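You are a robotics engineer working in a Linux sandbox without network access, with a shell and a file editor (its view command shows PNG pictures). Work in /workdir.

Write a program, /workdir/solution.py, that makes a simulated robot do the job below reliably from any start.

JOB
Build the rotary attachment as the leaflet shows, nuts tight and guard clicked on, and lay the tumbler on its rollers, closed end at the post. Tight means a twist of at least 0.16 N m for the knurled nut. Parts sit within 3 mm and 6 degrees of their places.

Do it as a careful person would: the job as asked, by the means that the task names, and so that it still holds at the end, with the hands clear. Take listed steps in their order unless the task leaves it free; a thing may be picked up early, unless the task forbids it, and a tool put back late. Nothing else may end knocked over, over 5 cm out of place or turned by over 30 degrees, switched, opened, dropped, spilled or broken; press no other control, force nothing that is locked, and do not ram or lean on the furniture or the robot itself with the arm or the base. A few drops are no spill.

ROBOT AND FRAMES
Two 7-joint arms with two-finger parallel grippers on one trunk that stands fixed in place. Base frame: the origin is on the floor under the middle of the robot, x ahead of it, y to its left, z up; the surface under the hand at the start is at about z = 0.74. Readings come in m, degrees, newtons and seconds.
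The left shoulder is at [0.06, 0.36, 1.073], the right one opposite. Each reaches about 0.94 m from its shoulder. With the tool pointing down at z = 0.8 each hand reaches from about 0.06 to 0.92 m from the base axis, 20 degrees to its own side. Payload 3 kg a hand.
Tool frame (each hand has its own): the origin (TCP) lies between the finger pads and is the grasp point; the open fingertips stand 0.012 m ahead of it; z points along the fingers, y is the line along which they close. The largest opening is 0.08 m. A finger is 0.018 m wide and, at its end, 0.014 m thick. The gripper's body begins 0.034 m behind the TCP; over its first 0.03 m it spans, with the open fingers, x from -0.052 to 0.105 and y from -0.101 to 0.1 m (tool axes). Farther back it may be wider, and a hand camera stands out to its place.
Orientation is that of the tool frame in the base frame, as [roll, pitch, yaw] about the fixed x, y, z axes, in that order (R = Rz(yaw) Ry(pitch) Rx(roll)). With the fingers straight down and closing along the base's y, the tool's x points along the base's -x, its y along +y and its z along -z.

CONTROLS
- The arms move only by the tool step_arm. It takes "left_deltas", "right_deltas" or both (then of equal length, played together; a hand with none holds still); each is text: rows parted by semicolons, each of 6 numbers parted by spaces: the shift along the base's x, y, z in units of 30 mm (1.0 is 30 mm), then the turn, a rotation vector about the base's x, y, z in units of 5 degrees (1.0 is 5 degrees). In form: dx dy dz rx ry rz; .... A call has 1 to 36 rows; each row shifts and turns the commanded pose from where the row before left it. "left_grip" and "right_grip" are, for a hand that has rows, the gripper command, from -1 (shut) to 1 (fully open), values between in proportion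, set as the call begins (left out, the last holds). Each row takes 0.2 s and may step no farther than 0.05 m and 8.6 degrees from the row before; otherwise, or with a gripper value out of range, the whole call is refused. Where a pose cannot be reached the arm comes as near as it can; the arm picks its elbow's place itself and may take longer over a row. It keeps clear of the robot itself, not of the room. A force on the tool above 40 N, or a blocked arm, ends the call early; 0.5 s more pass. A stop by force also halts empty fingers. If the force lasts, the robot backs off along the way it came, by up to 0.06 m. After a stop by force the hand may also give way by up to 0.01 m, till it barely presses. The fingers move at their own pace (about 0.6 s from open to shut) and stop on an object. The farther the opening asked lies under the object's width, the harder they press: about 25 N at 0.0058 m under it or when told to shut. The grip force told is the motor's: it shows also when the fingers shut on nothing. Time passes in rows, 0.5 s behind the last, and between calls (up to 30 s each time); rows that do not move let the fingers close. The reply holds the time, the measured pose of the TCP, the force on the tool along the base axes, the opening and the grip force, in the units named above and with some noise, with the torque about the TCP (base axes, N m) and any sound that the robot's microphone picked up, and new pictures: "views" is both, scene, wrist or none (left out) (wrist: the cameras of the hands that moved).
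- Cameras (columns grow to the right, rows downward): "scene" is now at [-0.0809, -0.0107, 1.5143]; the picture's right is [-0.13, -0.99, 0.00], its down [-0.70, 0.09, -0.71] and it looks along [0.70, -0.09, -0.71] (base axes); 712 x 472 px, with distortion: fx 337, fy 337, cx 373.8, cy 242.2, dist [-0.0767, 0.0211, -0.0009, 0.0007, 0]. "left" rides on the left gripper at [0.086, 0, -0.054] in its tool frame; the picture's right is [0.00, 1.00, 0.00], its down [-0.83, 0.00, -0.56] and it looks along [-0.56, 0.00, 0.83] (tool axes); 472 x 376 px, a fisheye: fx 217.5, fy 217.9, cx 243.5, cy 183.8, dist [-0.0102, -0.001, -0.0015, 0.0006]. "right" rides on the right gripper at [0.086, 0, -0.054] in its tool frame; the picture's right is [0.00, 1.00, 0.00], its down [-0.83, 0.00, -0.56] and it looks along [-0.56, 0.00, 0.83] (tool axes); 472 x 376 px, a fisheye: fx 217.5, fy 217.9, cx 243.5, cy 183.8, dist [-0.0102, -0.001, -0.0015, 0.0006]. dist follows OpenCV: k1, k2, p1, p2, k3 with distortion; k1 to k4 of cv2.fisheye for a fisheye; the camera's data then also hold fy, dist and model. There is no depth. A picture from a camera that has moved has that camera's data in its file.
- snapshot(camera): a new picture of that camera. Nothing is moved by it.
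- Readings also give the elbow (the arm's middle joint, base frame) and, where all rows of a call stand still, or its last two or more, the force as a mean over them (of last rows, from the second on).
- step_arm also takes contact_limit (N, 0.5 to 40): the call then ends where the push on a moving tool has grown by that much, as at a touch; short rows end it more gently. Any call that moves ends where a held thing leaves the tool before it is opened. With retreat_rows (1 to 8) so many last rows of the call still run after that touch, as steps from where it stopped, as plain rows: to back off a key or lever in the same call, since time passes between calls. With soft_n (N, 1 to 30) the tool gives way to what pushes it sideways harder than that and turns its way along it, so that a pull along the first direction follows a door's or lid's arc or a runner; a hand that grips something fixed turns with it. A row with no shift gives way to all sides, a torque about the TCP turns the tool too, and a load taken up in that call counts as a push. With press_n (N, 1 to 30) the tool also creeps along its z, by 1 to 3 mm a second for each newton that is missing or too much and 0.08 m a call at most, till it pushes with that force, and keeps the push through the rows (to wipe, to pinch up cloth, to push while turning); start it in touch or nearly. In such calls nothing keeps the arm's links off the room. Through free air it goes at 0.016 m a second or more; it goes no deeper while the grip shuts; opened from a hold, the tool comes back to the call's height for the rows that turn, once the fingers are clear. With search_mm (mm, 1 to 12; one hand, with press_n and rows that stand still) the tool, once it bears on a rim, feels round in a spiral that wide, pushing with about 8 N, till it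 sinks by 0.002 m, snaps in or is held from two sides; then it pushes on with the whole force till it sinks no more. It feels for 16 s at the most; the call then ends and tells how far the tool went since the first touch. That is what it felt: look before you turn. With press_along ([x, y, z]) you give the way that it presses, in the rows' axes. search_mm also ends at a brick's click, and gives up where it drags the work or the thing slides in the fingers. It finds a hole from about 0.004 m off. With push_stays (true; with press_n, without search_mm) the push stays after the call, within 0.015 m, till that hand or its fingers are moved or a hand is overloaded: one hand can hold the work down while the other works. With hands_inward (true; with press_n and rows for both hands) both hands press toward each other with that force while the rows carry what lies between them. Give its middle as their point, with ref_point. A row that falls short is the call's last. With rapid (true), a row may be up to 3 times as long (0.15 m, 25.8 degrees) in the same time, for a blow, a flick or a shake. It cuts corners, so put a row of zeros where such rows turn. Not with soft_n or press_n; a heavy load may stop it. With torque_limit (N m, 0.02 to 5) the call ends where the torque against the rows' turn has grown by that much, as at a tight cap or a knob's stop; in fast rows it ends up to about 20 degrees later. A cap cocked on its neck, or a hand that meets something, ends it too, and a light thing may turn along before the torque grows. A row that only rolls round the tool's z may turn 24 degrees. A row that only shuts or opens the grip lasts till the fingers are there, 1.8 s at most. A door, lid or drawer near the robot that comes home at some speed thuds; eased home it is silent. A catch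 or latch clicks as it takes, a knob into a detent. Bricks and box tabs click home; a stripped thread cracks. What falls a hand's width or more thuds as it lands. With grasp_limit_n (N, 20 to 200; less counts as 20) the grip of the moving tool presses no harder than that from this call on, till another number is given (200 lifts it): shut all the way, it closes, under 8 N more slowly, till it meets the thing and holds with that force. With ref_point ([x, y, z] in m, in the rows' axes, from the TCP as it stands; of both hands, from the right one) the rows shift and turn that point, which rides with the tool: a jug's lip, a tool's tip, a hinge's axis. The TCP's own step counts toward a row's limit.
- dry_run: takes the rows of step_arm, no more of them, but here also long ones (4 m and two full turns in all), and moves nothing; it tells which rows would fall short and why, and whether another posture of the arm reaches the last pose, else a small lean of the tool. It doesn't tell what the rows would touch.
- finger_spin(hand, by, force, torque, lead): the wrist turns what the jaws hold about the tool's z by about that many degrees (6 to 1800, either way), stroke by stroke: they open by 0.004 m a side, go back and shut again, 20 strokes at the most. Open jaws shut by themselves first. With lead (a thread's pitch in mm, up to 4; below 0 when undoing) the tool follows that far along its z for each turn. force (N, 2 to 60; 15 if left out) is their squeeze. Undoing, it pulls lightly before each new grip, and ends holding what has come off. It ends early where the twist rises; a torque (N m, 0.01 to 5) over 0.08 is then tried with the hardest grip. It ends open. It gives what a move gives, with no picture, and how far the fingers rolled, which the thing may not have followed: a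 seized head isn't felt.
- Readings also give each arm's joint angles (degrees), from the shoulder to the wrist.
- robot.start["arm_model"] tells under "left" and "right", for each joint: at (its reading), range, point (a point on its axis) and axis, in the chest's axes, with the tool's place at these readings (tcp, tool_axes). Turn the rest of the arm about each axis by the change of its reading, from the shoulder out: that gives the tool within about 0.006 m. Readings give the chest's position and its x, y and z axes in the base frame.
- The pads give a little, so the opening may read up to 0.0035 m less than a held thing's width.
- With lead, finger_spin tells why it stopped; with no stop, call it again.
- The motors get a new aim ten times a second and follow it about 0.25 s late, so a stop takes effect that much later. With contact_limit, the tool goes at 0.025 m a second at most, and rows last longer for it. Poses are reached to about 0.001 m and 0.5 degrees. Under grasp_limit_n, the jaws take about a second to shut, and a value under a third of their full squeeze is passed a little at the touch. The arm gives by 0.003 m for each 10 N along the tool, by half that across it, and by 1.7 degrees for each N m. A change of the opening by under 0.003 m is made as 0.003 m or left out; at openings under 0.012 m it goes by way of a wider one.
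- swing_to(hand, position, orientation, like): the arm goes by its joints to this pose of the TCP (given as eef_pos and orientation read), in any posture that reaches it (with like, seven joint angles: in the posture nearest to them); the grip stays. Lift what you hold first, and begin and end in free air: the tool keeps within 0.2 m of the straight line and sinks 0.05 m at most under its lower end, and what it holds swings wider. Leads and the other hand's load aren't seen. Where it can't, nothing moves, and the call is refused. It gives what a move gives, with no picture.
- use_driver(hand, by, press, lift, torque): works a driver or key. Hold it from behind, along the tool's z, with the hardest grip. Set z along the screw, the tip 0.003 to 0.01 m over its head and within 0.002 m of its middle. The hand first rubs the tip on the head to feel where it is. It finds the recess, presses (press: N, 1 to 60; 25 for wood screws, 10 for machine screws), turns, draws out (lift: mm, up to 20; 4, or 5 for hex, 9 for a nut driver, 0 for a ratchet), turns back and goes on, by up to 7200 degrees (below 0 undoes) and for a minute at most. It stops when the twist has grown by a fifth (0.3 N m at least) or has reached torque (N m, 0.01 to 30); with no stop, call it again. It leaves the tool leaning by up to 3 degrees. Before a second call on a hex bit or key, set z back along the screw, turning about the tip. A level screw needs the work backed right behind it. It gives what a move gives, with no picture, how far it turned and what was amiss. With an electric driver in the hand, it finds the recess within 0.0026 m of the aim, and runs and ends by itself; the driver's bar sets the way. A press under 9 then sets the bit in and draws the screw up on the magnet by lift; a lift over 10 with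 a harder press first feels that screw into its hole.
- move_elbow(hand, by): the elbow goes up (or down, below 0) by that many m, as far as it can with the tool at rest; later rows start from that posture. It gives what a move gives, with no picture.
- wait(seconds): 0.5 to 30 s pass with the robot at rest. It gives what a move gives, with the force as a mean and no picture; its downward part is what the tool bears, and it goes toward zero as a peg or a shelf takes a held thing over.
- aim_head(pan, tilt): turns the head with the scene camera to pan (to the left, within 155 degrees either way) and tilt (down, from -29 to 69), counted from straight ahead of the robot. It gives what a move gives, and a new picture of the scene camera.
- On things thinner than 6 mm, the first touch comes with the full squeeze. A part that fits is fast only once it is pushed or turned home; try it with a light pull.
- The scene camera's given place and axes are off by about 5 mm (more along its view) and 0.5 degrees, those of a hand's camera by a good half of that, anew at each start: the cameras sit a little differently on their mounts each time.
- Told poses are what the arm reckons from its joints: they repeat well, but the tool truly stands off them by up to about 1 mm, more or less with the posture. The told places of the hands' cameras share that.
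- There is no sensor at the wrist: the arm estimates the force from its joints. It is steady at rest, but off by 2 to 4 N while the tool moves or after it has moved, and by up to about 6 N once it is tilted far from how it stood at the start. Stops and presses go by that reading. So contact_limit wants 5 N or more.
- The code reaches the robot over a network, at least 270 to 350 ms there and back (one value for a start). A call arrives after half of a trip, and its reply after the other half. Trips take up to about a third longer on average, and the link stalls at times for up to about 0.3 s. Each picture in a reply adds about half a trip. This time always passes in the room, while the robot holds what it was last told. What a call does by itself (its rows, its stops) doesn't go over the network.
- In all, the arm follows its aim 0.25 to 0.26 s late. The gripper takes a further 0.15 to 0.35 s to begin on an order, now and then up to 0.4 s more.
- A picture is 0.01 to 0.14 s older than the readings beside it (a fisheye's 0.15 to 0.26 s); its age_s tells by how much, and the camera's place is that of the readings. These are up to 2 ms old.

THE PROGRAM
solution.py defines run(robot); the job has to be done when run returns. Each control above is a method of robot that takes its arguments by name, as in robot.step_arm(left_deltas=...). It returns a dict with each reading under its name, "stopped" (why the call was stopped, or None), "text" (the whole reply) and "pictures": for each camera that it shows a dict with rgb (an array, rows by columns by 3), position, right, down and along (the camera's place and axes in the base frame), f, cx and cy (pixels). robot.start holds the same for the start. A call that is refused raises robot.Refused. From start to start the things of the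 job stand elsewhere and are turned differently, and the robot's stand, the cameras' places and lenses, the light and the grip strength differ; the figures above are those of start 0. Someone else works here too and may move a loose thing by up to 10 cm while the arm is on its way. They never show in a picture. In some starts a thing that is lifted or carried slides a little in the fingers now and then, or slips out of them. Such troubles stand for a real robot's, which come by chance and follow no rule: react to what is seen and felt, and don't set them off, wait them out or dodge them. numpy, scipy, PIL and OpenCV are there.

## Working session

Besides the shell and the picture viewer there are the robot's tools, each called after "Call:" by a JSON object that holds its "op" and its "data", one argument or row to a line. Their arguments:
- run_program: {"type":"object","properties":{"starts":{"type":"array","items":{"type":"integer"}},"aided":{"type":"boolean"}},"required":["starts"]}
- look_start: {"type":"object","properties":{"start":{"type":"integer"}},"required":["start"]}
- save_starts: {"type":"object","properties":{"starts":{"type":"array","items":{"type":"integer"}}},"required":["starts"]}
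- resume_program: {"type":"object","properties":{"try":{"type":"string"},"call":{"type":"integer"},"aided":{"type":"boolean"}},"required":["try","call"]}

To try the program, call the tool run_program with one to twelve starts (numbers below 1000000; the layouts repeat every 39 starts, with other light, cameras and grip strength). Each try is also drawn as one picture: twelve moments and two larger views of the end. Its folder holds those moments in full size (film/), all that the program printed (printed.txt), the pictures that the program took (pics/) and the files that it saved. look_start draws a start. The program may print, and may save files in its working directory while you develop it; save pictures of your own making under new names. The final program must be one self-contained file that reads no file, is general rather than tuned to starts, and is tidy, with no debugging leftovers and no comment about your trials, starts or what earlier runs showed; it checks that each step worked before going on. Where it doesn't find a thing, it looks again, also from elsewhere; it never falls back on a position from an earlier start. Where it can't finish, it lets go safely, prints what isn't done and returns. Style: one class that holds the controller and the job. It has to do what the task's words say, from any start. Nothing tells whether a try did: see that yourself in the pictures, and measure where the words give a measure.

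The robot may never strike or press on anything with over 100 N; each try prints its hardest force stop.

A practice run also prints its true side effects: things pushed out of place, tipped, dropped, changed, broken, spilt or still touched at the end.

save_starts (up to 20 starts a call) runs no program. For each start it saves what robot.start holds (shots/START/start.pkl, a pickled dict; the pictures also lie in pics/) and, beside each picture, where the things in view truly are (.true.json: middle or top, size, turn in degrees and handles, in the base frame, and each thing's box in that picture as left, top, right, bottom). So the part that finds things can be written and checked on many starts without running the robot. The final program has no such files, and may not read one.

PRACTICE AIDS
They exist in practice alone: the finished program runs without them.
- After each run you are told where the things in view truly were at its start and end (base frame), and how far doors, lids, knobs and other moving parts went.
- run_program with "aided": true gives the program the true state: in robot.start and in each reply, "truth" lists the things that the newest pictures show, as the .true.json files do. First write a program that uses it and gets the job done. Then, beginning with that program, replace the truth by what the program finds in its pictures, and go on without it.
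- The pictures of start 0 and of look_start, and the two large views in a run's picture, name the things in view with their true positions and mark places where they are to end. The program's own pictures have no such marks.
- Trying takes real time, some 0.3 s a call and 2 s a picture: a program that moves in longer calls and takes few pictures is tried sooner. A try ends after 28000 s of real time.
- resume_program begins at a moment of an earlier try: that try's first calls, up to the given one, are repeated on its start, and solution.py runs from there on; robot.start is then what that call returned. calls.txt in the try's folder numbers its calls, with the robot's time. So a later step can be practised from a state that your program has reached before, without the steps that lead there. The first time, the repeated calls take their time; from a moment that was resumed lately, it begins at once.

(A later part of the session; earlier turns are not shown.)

```bash
cd /workdir; ls; ls parts dev; wc -l parts/*; cat build.sh
```

```text
build.sh
dev
parts
pics
runs
shots
solution.py
src
start0
dev:
a.png
cam.py
dims.py
ed.py
ev.py
evs.py
legs0.pkl
legs1.pkl
legs10.pkl
legs11.pkl
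legs12.pkl
legs13.pkl
legs14.pkl
legs15.pkl
legs16.pkl
legs17.pkl
legs18.pkl
legs19.pkl
legs2.pkl
legs20.pkl
legs21.pkl
legs22.pkl
legs23.pkl
legs24.pkl
legs25.pkl
legs26.pkl
legs27.pkl
legs28.pkl
legs29.pkl
legs3.pkl
legs30.pkl
legs31.pkl
legs32.pkl
legs33.pkl
legs34.pkl
legs35.pkl
legs36.pkl
legs37.pkl
legs38.pkl
legs4.pkl
legs5.pkl
legs6.pkl
legs7.pkl
legs8.pkl
legs9.pkl
lg.py
lib0.py
lib1.py
m.png
m1.png
m2.png
m2.py
m3.png
m_bar.png
m_block.png
m_guard.png
m_motor.png
m_nut.png
m_post.png
m_roller.png
m_tumbler.png
meas.py
mont.py
o1.txt
o2.txt
off.py
par1.pkl
par2.pkl
prof
sol.py
t1.py
t2.py
t3.py
t4.py
t5.py
t6.py
t7.py
tr.sh
truth.py
u1.py
u2.py
u3.py
u4.py
u5.py
v1.py
v2.py
v3.py
v4.py
v5.py
v6.py
v7.py
v8.py
x1.py
x2.py
z_dev.py

parts:
a_geom.py
b_parts.py
c_vision.py
d_plan.py
e_job.py
f_job.py
  198 parts/a_geom.py
  123 parts/b_parts.py
  289 parts/c_vision.py
  299 parts/d_plan.py
  419 parts/e_job.py
  275 parts/f_job.py
 1603 total
#!/bin/sh
# ./build.sh            -> dev/sol.py (with dev layer)
# ./build.sh go [extra] -> also solution.py with dev layer (+ extra line);  ./build.sh final -> clean solution.py
cd /workdir && cat parts/[a-y]_*.py dev/z_dev.py > dev/sol.py
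if [ "$1" = "go" ]; then cp dev/sol.py solution.py; echo "$2" >> solution.py; fi
if [ "$1" = "final" ]; then cat parts/[a-y]_*.py > solution.py; fi
```

```bash
cd /workdir; cat parts/a_geom.py parts/b_parts.py
```

```text
"""Builds the rotary attachment in the leaflet's order and lays the tumbler on its rollers.

Every part has a model made of boxes and rods. The hand cameras find the parts by colour and fit the
models to the edges in the pictures; the same models give a height map against which grasps, paths
and hand-overs are planned. Each part is looked at before it is taken, in the hand above its pins,
and again when it is seated.
"""
import itertools
import math
from functools import lru_cache
from types import SimpleNamespace as Record

import cv2
import numpy as np
from scipy.spatial.transform import Rotation

MM = 0.001
X, Y, Z = np.eye(3)
TABLE = 0.74
HANDS = {'left': 1, 'right': -1}


# ---------------------------------------------------------------------------------------- geometry

def frame(at=(0, 0, 0), turn=None):
    """A rigid transform from a position and a rotation matrix."""
    T = np.eye(4)
    T[:3, 3] = at
    if turn is not None:
        T[:3, :3] = turn
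    return T


def rot(axis, degrees):
    """The rotation matrix for a turn about a unit axis."""
    return cv2.Rodrigues(np.asarray(axis, float) * math.radians(degrees))[0]


def rotvec(turn):
    return Rotation.from_matrix(turn).as_rotvec()


def swing(start, end):
    """The smallest rotation that takes one unit vector to another."""
    axis = np.cross(start, end)
    if np.linalg.norm(axis) < 1e-9:
        axis = np.cross(start, np.roll(start, 1) + [0.1, 0.2, 0.3])
    return rot(unit(axis), angle(start, end))


def angle(a, b):
    return math.degrees(math.acos(np.clip(np.dot(a, b), -1, 1)))


def unit(v):
    v = np.asarray(v, float)
    return v / (np.linalg.norm(v, axis=-1, keepdims=True) + 1e-12)


def inverse(T):
    return frame(-T[:3, :3].T @ T[:3, 3], T[:3, :3].T)


def carry(T, points):
    return np.asarray(points, float) @ T[:3, :3].T + T[:3, 3]


def shifted(T, shift):
    return frame(T[:3, 3] + shift, T[:3, :3])


def turned(T, turn, pivot):
    """A pose rotated about a point."""
    return frame(pivot + turn @ (T[:3, 3] - pivot), turn @ T[:3, :3])


def box(stuff, x, y, z):
    """A box from its bounds in millimetres."""
    bounds = np.sort(np.array([x, y, z], float)) * MM
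    return Record(stuff=stuff, round=False, pose=frame(bounds.mean(1)), half=(bounds[:, 1] - bounds[:, 0]) / 2)


def rod(stuff, diameter, x, y, z):
    """A cylinder in millimetres; of x, y and z the one along its axis is a (low, high) pair."""
    axis = [np.ndim(v) for v in (x, y, z)].index(1)
    low, high = (x, y, z)[axis]
    turn = np.roll(np.eye(3), axis + 1, axis=0)
    return Record(stuff=stuff, round=True, pose=frame([np.mean(v) * MM for v in (x, y, z)], turn),
                  half=np.array([diameter, diameter, high - low]) * MM / 2)


def moved(solid, T):
    return Record(stuff=solid.stuff, round=solid.round, pose=T @ solid.pose, half=solid.half)


def gather(placed):
    """Packs (shape, pose) pairs into arrays of solids in the base frame."""
    rows = [(i, solid, pose @ solid.pose) for i, (shape, pose) in enumerate(placed) for solid in shape]
    poses = np.array([r[2] for r in rows])
    return Record(owner=np.array([r[0] for r in rows]), stuff=np.array([r[1].stuff for r in rows]),
                  round=np.array([r[1].round for r in rows]), half=np.array([r[1].half for r in rows]),
                  R=poses[:, :3, :3], at=poses[:, :3, 3])


def cast(solids, origin, rays):
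    """The first solid on each ray (-1 for none), the distance to it and its normal there."""
    o = np.einsum('mji,mj->mi', solids.R, origin - solids.at)
    reach = np.linalg.norm(solids.half, axis=1)[:, None]
    ahead = (solids.at - origin) @ rays.T
    m, n = np.nonzero((ahead > -reach) & ((o * o).sum(1)[:, None] - ahead ** 2 < reach ** 2))
    o, h, is_round = o[m], solids.half[m], solids.round[m]
    d = np.einsum('kji,kj->ki', solids.R[m], rays[n])
    d[np.abs(d) < 1e-9] = 1e-9
    enter, leave = (-np.sign(d) * h - o) / d, (np.sign(d) * h - o) / d
    a, b = (d[:, :2] ** 2).sum(1), (d[:, :2] * o[:, :2]).sum(1)
    root = np.sqrt(np.maximum(b * b - a * ((o[:, :2] ** 2).sum(1) - h[:, 0] ** 2), 0))
    enter[is_round, :2] = ((-b - root) / a)[is_round, None]
    leave[is_round, :2] = ((-b + root) / a)[is_round, None]
    t, face = enter.max(1), enter.argmax(1)
    hits = np.nonzero((t < leave.min(1)) & (t > 0))[0]
    hits = hits[np.argsort(-t[hits])]
    first = np.full(len(rays), -1)
    first[n[hits]] = hits
    seen = first >= 0
    k = first[seen]
    local = np.eye(3)[face[k]] * -np.sign(d[k])
    curved = is_round[k] & (face[k] < 2)
    local[curved] = unit((o[k] + t[k, None] * d[k]) * [1, 1, 0])[curved]
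    index, distance, normal = np.full(len(rays), -1), np.full(len(rays), 9.0), np.zeros((len(rays), 3))
    index[seen], distance[seen], normal[seen] = m[k], t[k], np.einsum('kij,kj->ki', solids.R[m[k]], local)
    return index, distance, normal


def from_above(shape, pose, xs, ys):
    """The height (-1 where there is none) and the stuff of a shape over a grid."""
    eye = pose[:3, 3] + 100 * Z
    grid = np.stack(np.meshgrid(xs, ys, [pose[2, 3]], indexing='ij'), -1).reshape(-1, 3)
    solids = gather([(shape, pose)])
    rays = unit(grid - eye)
    index, distance, _ = cast(solids, eye, rays)
    height = np.where(index >= 0, eye[2] + distance * rays[:, 2], -1)
    stuff = np.where(index >= 0, solids.stuff[index], '')
    return height.reshape(len(xs), -1).astype(np.float32), stuff.reshape(len(xs), -1)


def gap(shape, points):
    """The signed distance of points from a shape."""
    least = np.full(points.shape[:-1], np.inf)
    for solid in shape:
        local = carry(inverse(solid.pose), points)
        q = np.abs(local) - solid.half
        if solid.round:
            q = np.stack([np.hypot(local[..., 0], local[..., 1]) - solid.half[0], q[..., 2]], -1)
        least = np.minimum(least, np.linalg.norm(np.maximum(q, 0), axis=-1) + np.minimum(q.max(-1), 0))
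    return least


def skin(shape, pitch):
    """Points spread over the surfaces of a shape."""
    points = []
    for solid in shape:
        axes = [np.linspace(-1, 1, int(2 * h / pitch) + 2) for h in solid.half]
        grid = np.stack(np.meshgrid(*axes), -1).reshape(-1, 3)
        grid = grid[np.abs(grid).max(1) == 1]
        if solid.round:
            grid[:, :2] = unit(grid[:, :2]) * np.abs(grid[:, :2]).max(1, keepdims=True)
        points.append(carry(solid.pose, grid * solid.half))
    return np.vstack(points)


def creases(shape, eye, pitch):
    """Points and directions along the edges and outlines of a shape, for an eye in its frame."""
    points, tangents = [], []
    for solid in shape:
        radius, _, height = solid.half
        if solid.round:
            angles = np.linspace(0, 2 * np.pi, int(np.clip(2 * np.pi * radius / pitch, 6, 80)), endpoint=False)
            ring = np.stack([np.cos(angles), np.sin(angles), 0 * angles], 1)
            for end in (height, -height) if height > 0.3 * MM else (0,):
                points.append(carry(solid.pose, ring * radius + end * Z))
                tangents.append(ring[:, [1, 0, 2]] * [-1, 1, 0] @ solid.pose[:3, :3].T)
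            ex, ey, _ = (eye - solid.pose[:3, 3]) @ solid.pose[:3, :3]
            spread = math.acos(min(1, radius / (math.hypot(ex, ey) + 1e-9)))
            sides = [math.atan2(ey, ex) + side * spread for side in (1, -1)]
            lines = [(2, radius * np.array([[math.cos(a), math.sin(a), 0] for a in sides]))]
        else:
            corners = np.array([[0, 1, 1], [0, 1, -1], [0, -1, 1], [0, -1, -1]])
            lines = [(axis, np.roll(corners, axis, 1) * solid.half) for axis in range(3)]
        for axis, starts in lines:
            if solid.half[axis] > 0.3 * MM:
                count = int(np.clip(2 * solid.half[axis] / pitch, 2, 60))
                local = np.repeat(starts[:, None], count, 1)
                local[..., axis] = ((np.arange(count) + 0.5) / count * 2 - 1) * solid.half[axis]
                points.append(carry(solid.pose, local.reshape(-1, 3)))
                tangents.append(np.tile(solid.pose[:3, axis], (len(points[-1]), 1)))
    return np.vstack(points), np.vstack(tangents)


# ------------------------------------------------------------------------------------------- parts

SIDES = (1, -1)
PLATE_TOP = 14
ROWS = (-54.5, 118.5)
LYING = rot(Y, 90)


def kind_of(name, stuff, shape, rests=(Z,), halves=False, pinches=(), seats=(), sign=None, loose=False, entry=(0, 0, 0)):
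    """A kind of thing.

    stuff: the colour it is found by; rests: the own axes that can point up; halves: whether half a
    turn about its z leaves it the same; pinches: (point in mm, closing axis, width in mm, cost);
    seats: its places in the plate's frame; sign: the shape to scan for, if not the whole;
    loose: whether it often lies askew; entry: where it is lowered to, from its seat, in mm.
    """
    is_round = all(solid.round for solid in shape)
    points = skin(shape, 4 * MM)
    turns = range(0, 360, 15) if is_round else (0, 180) if halves else (0,)
    return Record(name=name, stuff=stuff, shape=shape, rests=rests, round=is_round, pinches=pinches,
                  turns=np.array([frame(turn=rot(Z, a)) for a in turns]), seats=seats, sign=sign or shape,
                  loose=loose, entry=np.array(entry) * MM, skin=points,
                  pivot=next(solid for solid in shape if solid.stuff == stuff).pose[:3, 3], middle=(points.min(0) + points.max(0)) / 2,
                  radius=np.linalg.norm(np.ptp(points, axis=0)) / 2)


def seat(u, v, height, turn=None):
    return frame(np.array([u, v, PLATE_TOP + height]) * MM, turn)


def pins(diameter, us, vs, top):
    return [rod('steel', diameter, u, v, (13, top)) for u in us for v in vs]


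BASE = kind_of('base', 'blue', [box('blue', (-140, 140), (-60, 60), (3, 13.3))]
               + pins(4.5, [-113.5], (29, -29), 27) + pins(4, [-80], (50, -50), 24) + pins(5.5, [90.5], [0], 36)
               + pins(4.5, ROWS, (35, -35), 58) + pins(4, ROWS, (13, -13), 25) + pins(5.5, ROWS, [0], 73),
               sign=[box('blue', (-140, 140), (-60, 60), (3, 13.3))])
TRAY = kind_of('tray', 'white', [box('white', (-45, 45), (-129, 129), (0, 5))]
               + [box('white', (22 * s, 31 * s), (20, 122), (5, 13)) for s in SIDES]
               + [rod('steel', 4, 0, y, (5, top)) for y, top in ((0, 12), (-55, 12), (-105, 22))],
               sign=[box('white', (-45, 45), (-129, 129), (0, 5))])
LEAFLET = kind_of('leaflet', 'white', [moved(box('white', (0, 1), (-211, 211), (0, 297)), frame(2 * MM * Z, rot(Y, 30)))],
                  sign=[box('white', (0, 16), (-211, 211), (0, 4))])
CRADLE = kind_of('cradle', 'white', [box('white', (-50, 68), (-29, 29), (0, 4))]
                 + [box('white', x, (-29, 29), (4, 10)) for x in ((-42, -30), (48, 60))]
                 + [box('white', x, (13.5 * s, 20 * s), (10, 25)) for x in ((-42, -30), (48, 60)) for s in SIDES])
BLOCK = kind_of('bearing block', 'brass', [box('brass', (-8, 8), (-17, 17), (0, 26))]
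                + [box('brass', (-8, 8), (5.5 * s, 17 * s), (26, 35)) for s in SIDES]
                + [rod('dark', 5.5, 0, 11 * s, z) for s in SIDES for z in ((35, 35.1), (-0.1, 0))],
                rests=(Z, X, Y, -Z), halves=True,
                pinches=[((0, 0, 25), X, 16, 0), ((0, 0, 17), X, 16, 0.6), ((0, 0, 20), Y, 34, 1)],
                seats=[seat(u, v, 0) for u in ROWS for v in (24, -24)])
MOTOR = kind_of('motor', 'black', [box('steel', (-21, 21), (-36, 36), (0, 8)), box('black', (-13, 13), (-20.4, 20.4), (8, 46)),
                                   box('white', (-10.3, 10.3), (-7.1, 7.1), (46, 46.1)),
                                   rod('steel', 5, (21, 29), 0, 24.5), rod('white', 19, (29, 39), 0, 24.5)]
                + [box('steel', (13 * s, 21 * s), (-21, 21), (8, 46)) for s in SIDES]
                + [rod('dark', 6.6, 0, 29 * s, (8, 8.1)) for s in SIDES],
                rests=(Z, X, -Z),
                pinches=[((0, 0, 32), Y, 41, 0), ((0, 0, 43), X, 42, 1)]
                + [((0, y * s, z), X, 42, 3) for y, z in ((16, 40), (20, 30), (20, 18)) for s in SIDES],
                seats=[seat(-113.5, 0, 0)])
ROLLER = kind_of('roller', 'black', [rod('black', 26, 0, 0, (-65.5, 84)), rod('white', 30.5, 0, 0, (-107.5, -97.5)),
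                                     rod('steel', 8, 0, 0, (-97.5, -65.5)), rod('steel', 8, 0, 0, (84, 108.5))],
                 rests=(X,), loose=True, pinches=[((0, 0, 8 + d), Y, 26, abs(d) / 40) for d in (0, -20, 20, -55, 60)],
                 seats=[seat(23.5, v, 30, LYING) for v in (24, -24)])
BAR = kind_of('keeper bar', 'red', [box('red', (-8, 8), (-42.8, 42.8), (0, 10.3))]
              + [rod('dark', d, 0, y, (10.3, 10.4)) for d, y in ((6.5, 0), (5.5, 35), (5.5, -35))],
              rests=(Z, X), halves=True, loose=True,
              pinches=[((0, y, 8), X, 16, abs(y) / 25) for y in (0, 14, -14, 30, -30)], seats=[seat(u, 0, 35) for u in ROWS])
NUT = kind_of('knurled nut', 'black', [rod('black', 21.6, 0, 0, (4.6, 15)), rod('steel', 12, 0, 0, (0, 4.6)),
                                       rod('dark', 6, 0, 0, (15, 15.1)), rod('dark', 6, 0, 0, (-0.1, 0))],
              rests=(Z, unit(X + Z), X, -Z), loose=True, pinches=[((0, 0, 11), Y, 22, 0)], seats=[seat(u, 0, 45) for u in ROWS], entry=(0, 0, 6))
GUARD = kind_of('gear guard', 'yellow', [box('yellow', (-9.5, 9.5), (-56, 56), (50, 54))]
                + [box('yellow', (-9.5, 9.5), (42 * s, 56 * s), (0, 50)) for s in SIDES],
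                rests=(Z, X, -Z), halves=True,
                pinches=[((0, y, 53), X, 19, abs(y) / 60) for y in (0, 33, -33)]
                + [((0, 49 * s, 50), X, 19, 0.4) for s in SIDES] + [((0, 49 * s, 25), Y, 14, 2) for s in SIDES],
                seats=[seat(-80, 0, 0)])
POST = kind_of('stop post', 'green', [rod('white', 10, 0, 0, (0, 1.6)), rod('white', 13.9, 0, 0, (1.6, 78)), rod('green', 13.9, 0, 0, (78, 95.5))],
               rests=(Z, X), pinches=[((0, 0, 84), Y, 14, 0), ((0, 0, 62), Y, 14, 0.5)], seats=[seat(90.5, 0, 0)])
TUMBLER = kind_of('tumbler', 'black', [rod('mirror', 57, 0, 0, (0, 112)), rod('black', 53.8, 0, 0, (112, 112.1))],
                  rests=(Z, X), pinches=[((0, 0, z), Y, 56, (z - 56) / 40) for z in (56, 75, 85, 92, 99)],
                  seats=[seat(82.5, 0, 63.2, LYING.T)], entry=(-7, 0, 0))
ORDER = (BLOCK, MOTOR, ROLLER, BAR, NUT, GUARD, POST, TUMBLER)

HAND_BODY = [box('hand', (-21, 21), (-103, 103), (-100, -34)), box('hand', (20, 105), (-13, 13), (-85, -40)),
             box('hand', (-52, -20), (-25, 25), (-85, -38)), rod('hand', 96, 0, 0, (-260, -100))]


def fingers(opening, grow=0):
    """Both fingers in the tool frame at an opening (m), thickened by some millimetres."""
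    inner = opening / MM / 2
    pieces = ((9, 0, 14.5, -6, 12), (9.5, 4, 21, -14, -5), (10.5, 3, 28, -34, -14))
    return [box('hand', (-w - grow, w + grow), (s * (inner + near), s * (inner + far + grow)), (back - grow, tip + grow))
            for w, near, far, back, tip in pieces for s in SIDES]


def resting(kind, up, yaw, at):
    """The pose of a thing that stands over a point with the given own axis up."""
    turn = rot(Z, yaw) @ swing(up, Z)
    centre = turn @ kind.middle
    return frame(np.asarray(at) - [centre[0], centre[1], (kind.skin @ turn[2]).min()], turn)


def middle(thing):
    return carry(thing.pose, thing.kind.middle)


def mismatch(kind, a, b):
    """The distance (m) and the angle (degrees) between two poses of a thing, symmetry allowed for."""
    distance = np.linalg.norm(carry(a, kind.middle) - carry(b, kind.middle))
    if kind.round:
        return distance, angle(a[:3, 2], b[:3, 2])
    return distance, math.degrees(min(np.linalg.norm(rotvec((a @ turn)[:3, :3] @ b[:3, :3].T)) for turn in kind.turns))


def overlap(a, b):
    """Whether two things would be in the same place."""
    inside = gap(b.kind.shape, carry(inverse(b.pose) @ a.pose, a.kind.skin)).min() < -4 * MM
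    return inside or (a.kind is b.kind and np.linalg.norm(middle(a) - middle(b)) < 0.012)
```

```bash
cd /workdir; cat parts/c_vision.py
```

```text
# ------------------------------------------------------------------------------------------ vision

# Mean and spread of log(red / green), log(blue / green) and log brightness, against the hand's grey.
COLOURS = {
    'blue': ((-0.30, 0.54, -0.25), (0.14, 0.20, 0.7)), 'brass': ((0.31, -0.40, -0.3), (0.14, 0.19, 0.75)),
    'red': ((1.0, 0.06, -0.2), (0.45, 0.16, 0.7)), 'yellow': ((0.16, -1.0, 0.0), (0.14, 0.42, 0.7)),
    'green': ((-0.72, -0.40, -0.35), (0.32, 0.22, 0.7)), 'black': ((0.02, 0.01, -1.3), (0.14, 0.14, 0.7)),
    'dark': ((0.2, -0.1, -1.6), (0.7, 0.5, 0.7)), 'white': ((0.005, -0.04, 0.55), (0.06, 0.065, 0.6)),
    'steel': ((-0.02, 0.03, 0.15), (0.08, 0.14, 0.6)), 'mirror': ((-0.07, 0.07, -0.15), (0.1, 0.12, 0.45)),
    'table': ((-0.11, 0.085, 0.3), (0.06, 0.065, 0.7)), 'bench': ((-0.34, -0.15, 0.2), (0.1, 0.08, 0.7)),
}
STUFFS = list(COLOURS)
RESTING = (20 * MM, 20 * MM, 0.05 * MM, 0.0005, 0.0005, 0.4)
ASKEW = (20 * MM, 20 * MM, 4 * MM, 0.3, 0.3, 0.4)
MOUNTING = (4 * MM, 4 * MM, 5 * MM, 0.008, 0.008, 0.008)
ARM_ERROR = (0.6 * MM, 0.6 * MM, 0.6 * MM, 0.0015, 0.0015, 0.0015)
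PAD_BACK, PAD_TIP, PAD_THICK = -8, 9, 10
CONVINCING, CERTAIN = 0.5, 0.6


def lens_of(picture):
    return Record(f=np.array([picture['f'], picture['fy']]), centre=np.array([picture['cx'], picture['cy']]),
                  k=np.array(picture['dist'], float))


def bend(lens, off_axis):
    """The fisheye's ratio of the radius in the picture to the angle from its axis."""
    a2, k = np.minimum(off_axis * off_axis, 2.5), lens.k
    return 1 + a2 * (k[0] + a2 * (k[1] + a2 * (k[2] + a2 * k[3])))


def camera_of(picture, tool):
    """A hand camera: its place on the tool as told, and the error of that, which calibration finds."""
    u, _, v = np.linalg.svd(np.array([picture['right'], picture['down'], picture['along']], float).T)
    return Record(mount=inverse(tool) @ frame(picture['position'], u @ v), error=np.eye(4))


def eye_of(view):
    return view.tool @ view.camera.mount @ view.camera.error


def project(view, points):
    eye = eye_of(view)
    q = (points - eye[:3, 3]) @ eye[:3, :3]
    r = np.hypot(q[..., 0], q[..., 1]) + 1e-12
    off_axis = np.arctan2(r, q[..., 2])
    return q[..., :2] * (off_axis * bend(view.lens, off_axis) / r)[..., None] * view.lens.f + view.lens.centre


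def rays_of(view, pixels):
    flat = (pixels - view.lens.centre) / view.lens.f
    radius = np.linalg.norm(flat, axis=-1, keepdims=True) + 1e-12
    off_axis = radius
    for _ in range(3):
        off_axis = radius / bend(view.lens, off_axis)
    return np.concatenate([flat / radius * np.sin(off_axis), np.cos(off_axis)], -1) @ eye_of(view)[:3, :3].T


def sample(image, pixels):
    """Bilinear values of an image at pixel positions of any shape; zero outside it."""
    flat = np.asarray(pixels, np.float32).reshape(-1, 2)
    size = len(flat)
    flat = np.concatenate([flat, np.zeros((256 - size % 256, 2), np.float32)]).reshape(-1, 256, 2)
    values = cv2.remap(image, flat, None, cv2.INTER_LINEAR, borderMode=cv2.BORDER_CONSTANT)
    return values.reshape((-1,) + image.shape[2:])[:size].reshape(np.shape(pixels)[:-1] + image.shape[2:])


def view_of(picture, camera, tool, opening):
    """A hand camera's picture made ready for use. Its lowest rows show the hand, which gives the grey."""
    rgb = np.asarray(picture['rgb'], np.float32)
    height, width = rgb.shape[:2]
    lens = lens_of(picture)
    grey = np.median(rgb[-30:-5, width // 3:2 * width // 3].reshape(-1, 3), 0)
    even = cv2.GaussianBlur(rgb / np.maximum(grey, 5), (0, 0), 0.7)
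    logs = np.log(even + 0.1)
    tone = np.stack([logs[..., 0] - logs[..., 1], logs[..., 2] - logs[..., 1], np.log(even.mean(2) + 0.1)])
    inside = cv2.erode((cv2.medianBlur(rgb.max(2), 5) > 0.08 * grey.mean()).astype(np.uint8), np.ones((3, 3)))
    field = np.zeros((height, width), np.uint8)
    cv2.fillConvexPoly(field, cv2.convexHull(cv2.findNonZero(inside)), 1)
    field = cv2.erode(field, np.ones((11, 11)), borderValue=0)
    field[int(lens.centre[1] + 0.60 * lens.f[1]):] = 0
    return Record(lens=lens, camera=camera, tool=tool, error=np.eye(4), opening=opening,
                  shade=np.sqrt(even), tone=tone, field=field.astype(np.float32), likeness={}, floor=None)


def likeness(view, stuff):
    """How much each pixel looks like a stuff, from 0 to 1."""
    if stuff not in view.likeness:
        mean, spread = (np.array(v, np.float32)[:, None, None] for v in COLOURS[stuff])
        far = (((view.tone - mean) / spread) ** 2).sum(0)
        view.likeness[stuff] = 1 / (1 + (far / 1.8) ** 3)
    return view.likeness[stuff]


def covered(view, placed, margin):
    """The pixels that (shape, pose) pairs cover, widened by some pixels."""
    mask = np.zeros(view.field.shape, np.uint8)
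    for shape, pose in placed:
        for solid in shape:
            pixels = project(view, carry(pose, skin([solid], max(solid.half.max() / 4, 3 * MM))))
            pixels = pixels[np.linalg.norm(pixels - view.lens.centre, axis=1) < 1.6 * view.lens.f[0]]
            if len(pixels) > 2:
                cv2.fillConvexPoly(mask, cv2.convexHull(np.round(pixels).astype(np.int32)), 1)
    return cv2.dilate(mask, np.ones((2 * margin + 1,) * 2)).astype(np.float32)


def open_field(view):
    """The pixels that show the room and not the hand."""
    return view.field * (1 - covered(view, [(fingers(view.opening, 2), view.tool)], 3))


def outline(view, thing, others):
    """The edges of a thing that a view should show: points, pixels, normals and the stuff on both sides."""
    eye, pose = eye_of(view)[:3, 3], thing.pose
    pixel = np.linalg.norm(middle(thing) - eye) / view.lens.f[0]
    points, tangents = creases(thing.kind.shape, carry(inverse(pose), eye), 2.2 * pixel)
    points, tangents = carry(pose, points), tangents @ pose[:3, :3].T
    pixels = project(view, points)
    keep = sample(view.field, pixels) > 0.99
    if keep.sum() < 8:
        return None
    points, tangents, pixels = points[keep], tangents[keep], pixels[keep]
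    runs = (project(view, points + 0.1 * pixel * tangents) - pixels) * 10
    normals = unit(runs)[:, ::-1] * [-1, 1]
    placed = [(thing.kind.shape, pose), (fingers(view.opening, 1.5), view.tool)]
    solids = gather(placed + [(other.kind.shape, other.pose) for other in others if other is not thing])
    index, distance, face = cast(solids, eye, rays_of(view, np.vstack([pixels - 0.1 * normals, pixels + 0.1 * normals])))
    stuff = np.where(index >= 0, solids.stuff[index], 'table').reshape(2, -1)
    owner = np.where(index >= 0, solids.owner[index], -1).reshape(2, -1)
    distance, face = distance.reshape(2, -1), face.reshape(2, -1, 3)
    near = distance.argmin(0), np.arange(len(points))
    grazing = np.abs((face[near] * unit(points - eye)).sum(1)) < 0.3
    keep = np.abs(distance[near] - np.linalg.norm(points - eye, axis=1)) < np.where(grazing, 12 * MM, 1.5 * MM)
    keep &= (owner == 0).any(0)
    keep &= (stuff[0] != stuff[1]) | ((face[0] * face[1]).sum(1) < 0.7) | (np.ptp(distance, axis=0) > 3 * MM)
    keep &= (owner[near] != 1) & ~((stuff == 'hand').any(0) & (stuff == 'black').any(0))
    if keep.sum() < 8:
        return None
    stuff[stuff == 'hand'] = 'black'
    weights = np.minimum(1, np.linalg.norm(runs, axis=1)) * np.where(stuff[0] != stuff[1], 1, 0.3)
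    return Record(points=points[keep], pixels=pixels[keep], normals=normals[keep], stuff=stuff[:, keep],
                  own=(owner == 0)[:, keep], weights=weights[keep])


def edge_offsets(view, edges, span):
    """How far along its normal each expected edge lies in the picture, and how well it fits there."""
    steps = np.arange(-math.ceil(span) - 2, math.ceil(span) + 2.1, 0.5)
    lines = edges.pixels[:, None] + steps[:, None] * edges.normals[:, None]
    shade = sample(view.shade, lines)
    slope = np.linalg.norm(shade[:, 5:-3] - shade[:, 3:-5], axis=2)
    drop = np.zeros((2,) + slope.shape, np.float32)
    inner = np.zeros_like(drop)
    for stuff in np.unique(edges.stuff):
        like = sample(likeness(view, stuff), lines)
        for side, (here, there) in enumerate(((like[:, :-8], like[:, 8:]), (like[:, 8:], like[:, :-8]))):
            rows = edges.stuff[side] == stuff
            drop[side, rows], inner[side, rows] = (here - there)[rows], here[rows]
    border = edges.stuff[0] != edges.stuff[1]
    own = (inner * edges.own[..., None]).max(0)
    colour = np.where(border[:, None], (0.3 + 0.7 * np.clip(1.5 * drop.max(0), 0, 1)) * (0.3 + 0.7 * own), 0.6 * inner.min(0))
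    steps = steps[4:-4]
    crest = (slope >= np.roll(slope, 1, 1)) & (slope >= np.roll(slope, -1, 1))
    crest[:, [0, -1]] = False
    merit = crest * colour * slope / (slope + 0.025)
    best = (merit * (0.4 + slope) * np.exp(-0.5 * (steps / span) ** 2)).argmax(1).clip(1, len(steps) - 2)
    rows = np.arange(len(best))
    a, b, c = (slope[rows, best + i] for i in (-1, 0, 1))
    return steps[best] + 0.25 * np.clip((a - c) / np.minimum(a - 2 * b + c, -1e-6), -1, 1), merit[rows, best]


def pad_edges(view):
    """The outer edges of the finger pads, which tie a camera to its tool."""
    back, tip, thick, half = PAD_BACK, PAD_TIP, PAD_THICK, 8.8
    lines = np.array([[(-half, thick, back), (half, thick, back)], [(half, thick, back), (half, thick, tip)],
                      [(half, thick, tip), (half, 1, tip)]]) * MM + view.opening / 2 * Y
    lines = carry(view.tool, np.vstack([lines, lines[:, ::-1] * [1, -1, 1]]))
    runs = np.repeat(lines[:, 1] - lines[:, 0], 8, 0)
    points = np.repeat(lines[:, 0], 8, 0) + np.tile(np.linspace(0.15, 0.85, 8), 6)[:, None] * runs
    pixels = project(view, points)
    normals = unit(project(view, points + 0.01 * runs) - pixels)[:, ::-1] * [-1, 1]
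    return Record(points=points, pixels=pixels, normals=normals, stuff=np.repeat([['black'], ['table']], 48, 1),
                  own=np.repeat([[True], [False]], 48, 1), weights=np.ones(48))


def nudge(step):
    return frame(step[:3], cv2.Rodrigues(step[3:])[0])


def fit(things, views, others, spreads, spans=(6, 4, 2.5, 1.5), axes=np.eye(3), cameras=()):
    """Moves things until their edges lie on the pictures'; given cameras move on their mounts, and the arms a little.

    Each thing is held to its first pose by six spreads (shifts and turns along the given axes).
    Afterwards it has a quality from 0 to 1 and the number of edge points that were in view.
    """
    bodies = [*things, *cameras, *(views if cameras else ())]
    slots = {id(body): slice(6 * i, 6 * i + 6) for i, body in enumerate(bodies)}
    spreads = list(spreads) + [MOUNTING] * len(cameras)
    stiffness = 1 / np.concatenate(spreads + [ARM_ERROR] * (len(bodies) - len(spreads))) ** 2
    drift = np.zeros(len(stiffness))
    for body in bodies[len(things):]:
        drift[slots[id(body)]] = np.r_[body.error[:3, 3], rotvec(body.error[:3, :3])]
    for span in spans:
        rows = []
        for thing, view in itertools.product(things + [None] * bool(cameras), views):
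            edges = outline(view, thing, others) if thing else pad_edges(view)
            if edges is None:
                continue
            offset, merit = edge_offsets(view, edges, span)
            nudged = project(view, edges.points + 1e-5 * np.eye(3)[:, None]) - edges.pixels
            pull = (nudged * edges.normals).sum(2).T / 1e-5
            movers = [(thing, frame(middle(thing), axes), 1), (view, view.tool, -1)] if thing else []
            table = np.zeros((len(offset), len(drift)))
            for body, origin, sign in movers + [(view.camera, eye_of(view), -1)]:
                if id(body) in slots:
                    lever = np.cross(edges.points - origin[:3, 3], pull)
                    table[:, slots[id(body)]] = sign * np.hstack([pull @ origin[:3, :3], lever @ origin[:3, :3]])
            rows.append((table, offset, merit, edges.weights, np.full(len(offset), id(thing))))
        if not rows:
            for thing in things:
                thing.quality, thing.support = 0, 0
            return
        table, offset, merit, share, owner = map(np.concatenate, zip(*rows))
        step = np.zeros(len(drift))
        for width in (span, span / 2, span / 3):
            weight = share * merit / (1 + ((offset - table @ step) / width) ** 2) / max(1, span / 2) ** 2
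            normal = table.T @ (table * weight[:, None]) + np.diag(stiffness)
            step = np.linalg.solve(normal, table.T @ (weight * offset) - stiffness * drift)
        drift += step
        match = np.minimum(1, merit / 0.4) * np.exp(-0.5 * ((offset - table @ step) / 1.1) ** 2)
        for thing in things:
            origin, mine = frame(middle(thing), axes), owner == id(thing)
            thing.pose = origin @ nudge(step[slots[id(thing)]]) @ inverse(origin) @ thing.pose
            thing.support = share[mine].sum()
            thing.quality = (share * match)[mine].sum() / (thing.support + 6)
        for body in bodies[len(things):]:
            body.error = body.error @ nudge(step[slots[id(body)]])
        for view in views if cameras else ():
            view.tool = view.tool @ nudge(step[slots[id(view)]])


def scan(kind, up, views, known, area, table_top=None):
    """Yields likely poses, best first, of a thing that rests with the given axis up inside ((x0, x1), (y0, y1))."""
    cell = 2 * MM if kind.radius < 0.1 else 3 * MM
    model = resting(kind, up, 0, (0, 0, 0)) if kind.sign is kind.shape else np.eye(4)
    half = int((kind.radius if kind.radius < 0.2 else 0.22) / cell) + 5
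    ticks = np.arange(-half, half + 1) * cell
    heights, stuffs = from_above(kind.sign, model, ticks, ticks)
    stuff = kind.stuff if (stuffs == kind.stuff).any() else stuffs[half, half]
    core = (stuffs == stuff).astype(np.float32)
    rim = widened(core, 4) - widened(core, 1)
    pattern = core / core.sum() - 0.9 * rim / rim.sum()
    levels = [np.median(heights[core > 0]) - 2 * MM]
    if all(solid.stuff in (stuff, 'dark') for solid in kind.sign):
        depths = from_above(kind.sign, frame(turn=rot(X, 180)) @ model, ticks, -ticks)[0]
        levels.append(2 * MM - np.median(depths[core > 0]))
    floor = np.stack(np.meshgrid(np.arange(*area[0], cell), np.arange(*area[1], cell), [TABLE], indexing='ij'), -1)[:, :, 0]
    for flat in known:
        if flat.kind in (BASE, TRAY):
            slab = flat.kind.sign[0]
            floor[gap([slab], carry(inverse(flat.pose), floor) + slab.pose[2, 3] * Z) < 0, 2] += slab.pose[2, 3] + slab.half[2]
    grid = floor + np.array(levels)[:, None, None, None] * Z
    votes, weights = np.full(floor.shape[:2], 0.0), np.full(floor.shape[:2], 0.05)
    for view in views:
        taken = covered(view, [(t.kind.shape, t.pose) for t in known if t.kind not in (BASE, TRAY, CRADLE)], 1)
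        pixels = project(view, grid)
        weight = sample(open_field(view) * (1 - taken), pixels).min(0)
        weight *= (0.25 / np.linalg.norm(grid[0] - eye_of(view)[:3, 3], axis=2)) ** 2
        votes += weight * sample(likeness(view, stuff), pixels).min(0)
        weights += weight
    evidence = ((votes / weights) ** 2).astype(np.float32)
    steps = 1 if kind.round and abs(up[2]) > 0.9 else int(np.clip(kind.radius / (1.2 * MM), 16, 90))
    best, yaws = np.full(evidence.shape, -1, np.float32), np.zeros(evidence.shape)
    for yaw in np.arange(steps) * 360 / steps:
        kernel = cv2.warpAffine(pattern, cv2.getRotationMatrix2D((half, half), yaw, 1), pattern.shape)
        score = cv2.filter2D(evidence, -1, kernel, borderType=cv2.BORDER_CONSTANT)
        yaws[score > best] = yaw
        best = np.maximum(best, score)
    if table_top is not None:
        best[~under(table_top, floor)] = -1
    lowest = max(0.06, 0.3 * best.max())
    while best.max() > lowest:
        i, j = np.unravel_index(best.argmax(), best.shape)
        pose = frame(floor[i, j], rot(Z, yaws[i, j])) @ model
        yield pose
        corners = (carry(pose, skin(kind.sign, 8 * MM))[:, 1::-1] - floor[0, 0, 1::-1]) / cell
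        cv2.fillConvexPoly(best, cv2.convexHull(np.round(corners).astype(np.int32)), -1)
        cv2.circle(best, (int(j), int(i)), int(0.016 / cell), -1, -1)
```

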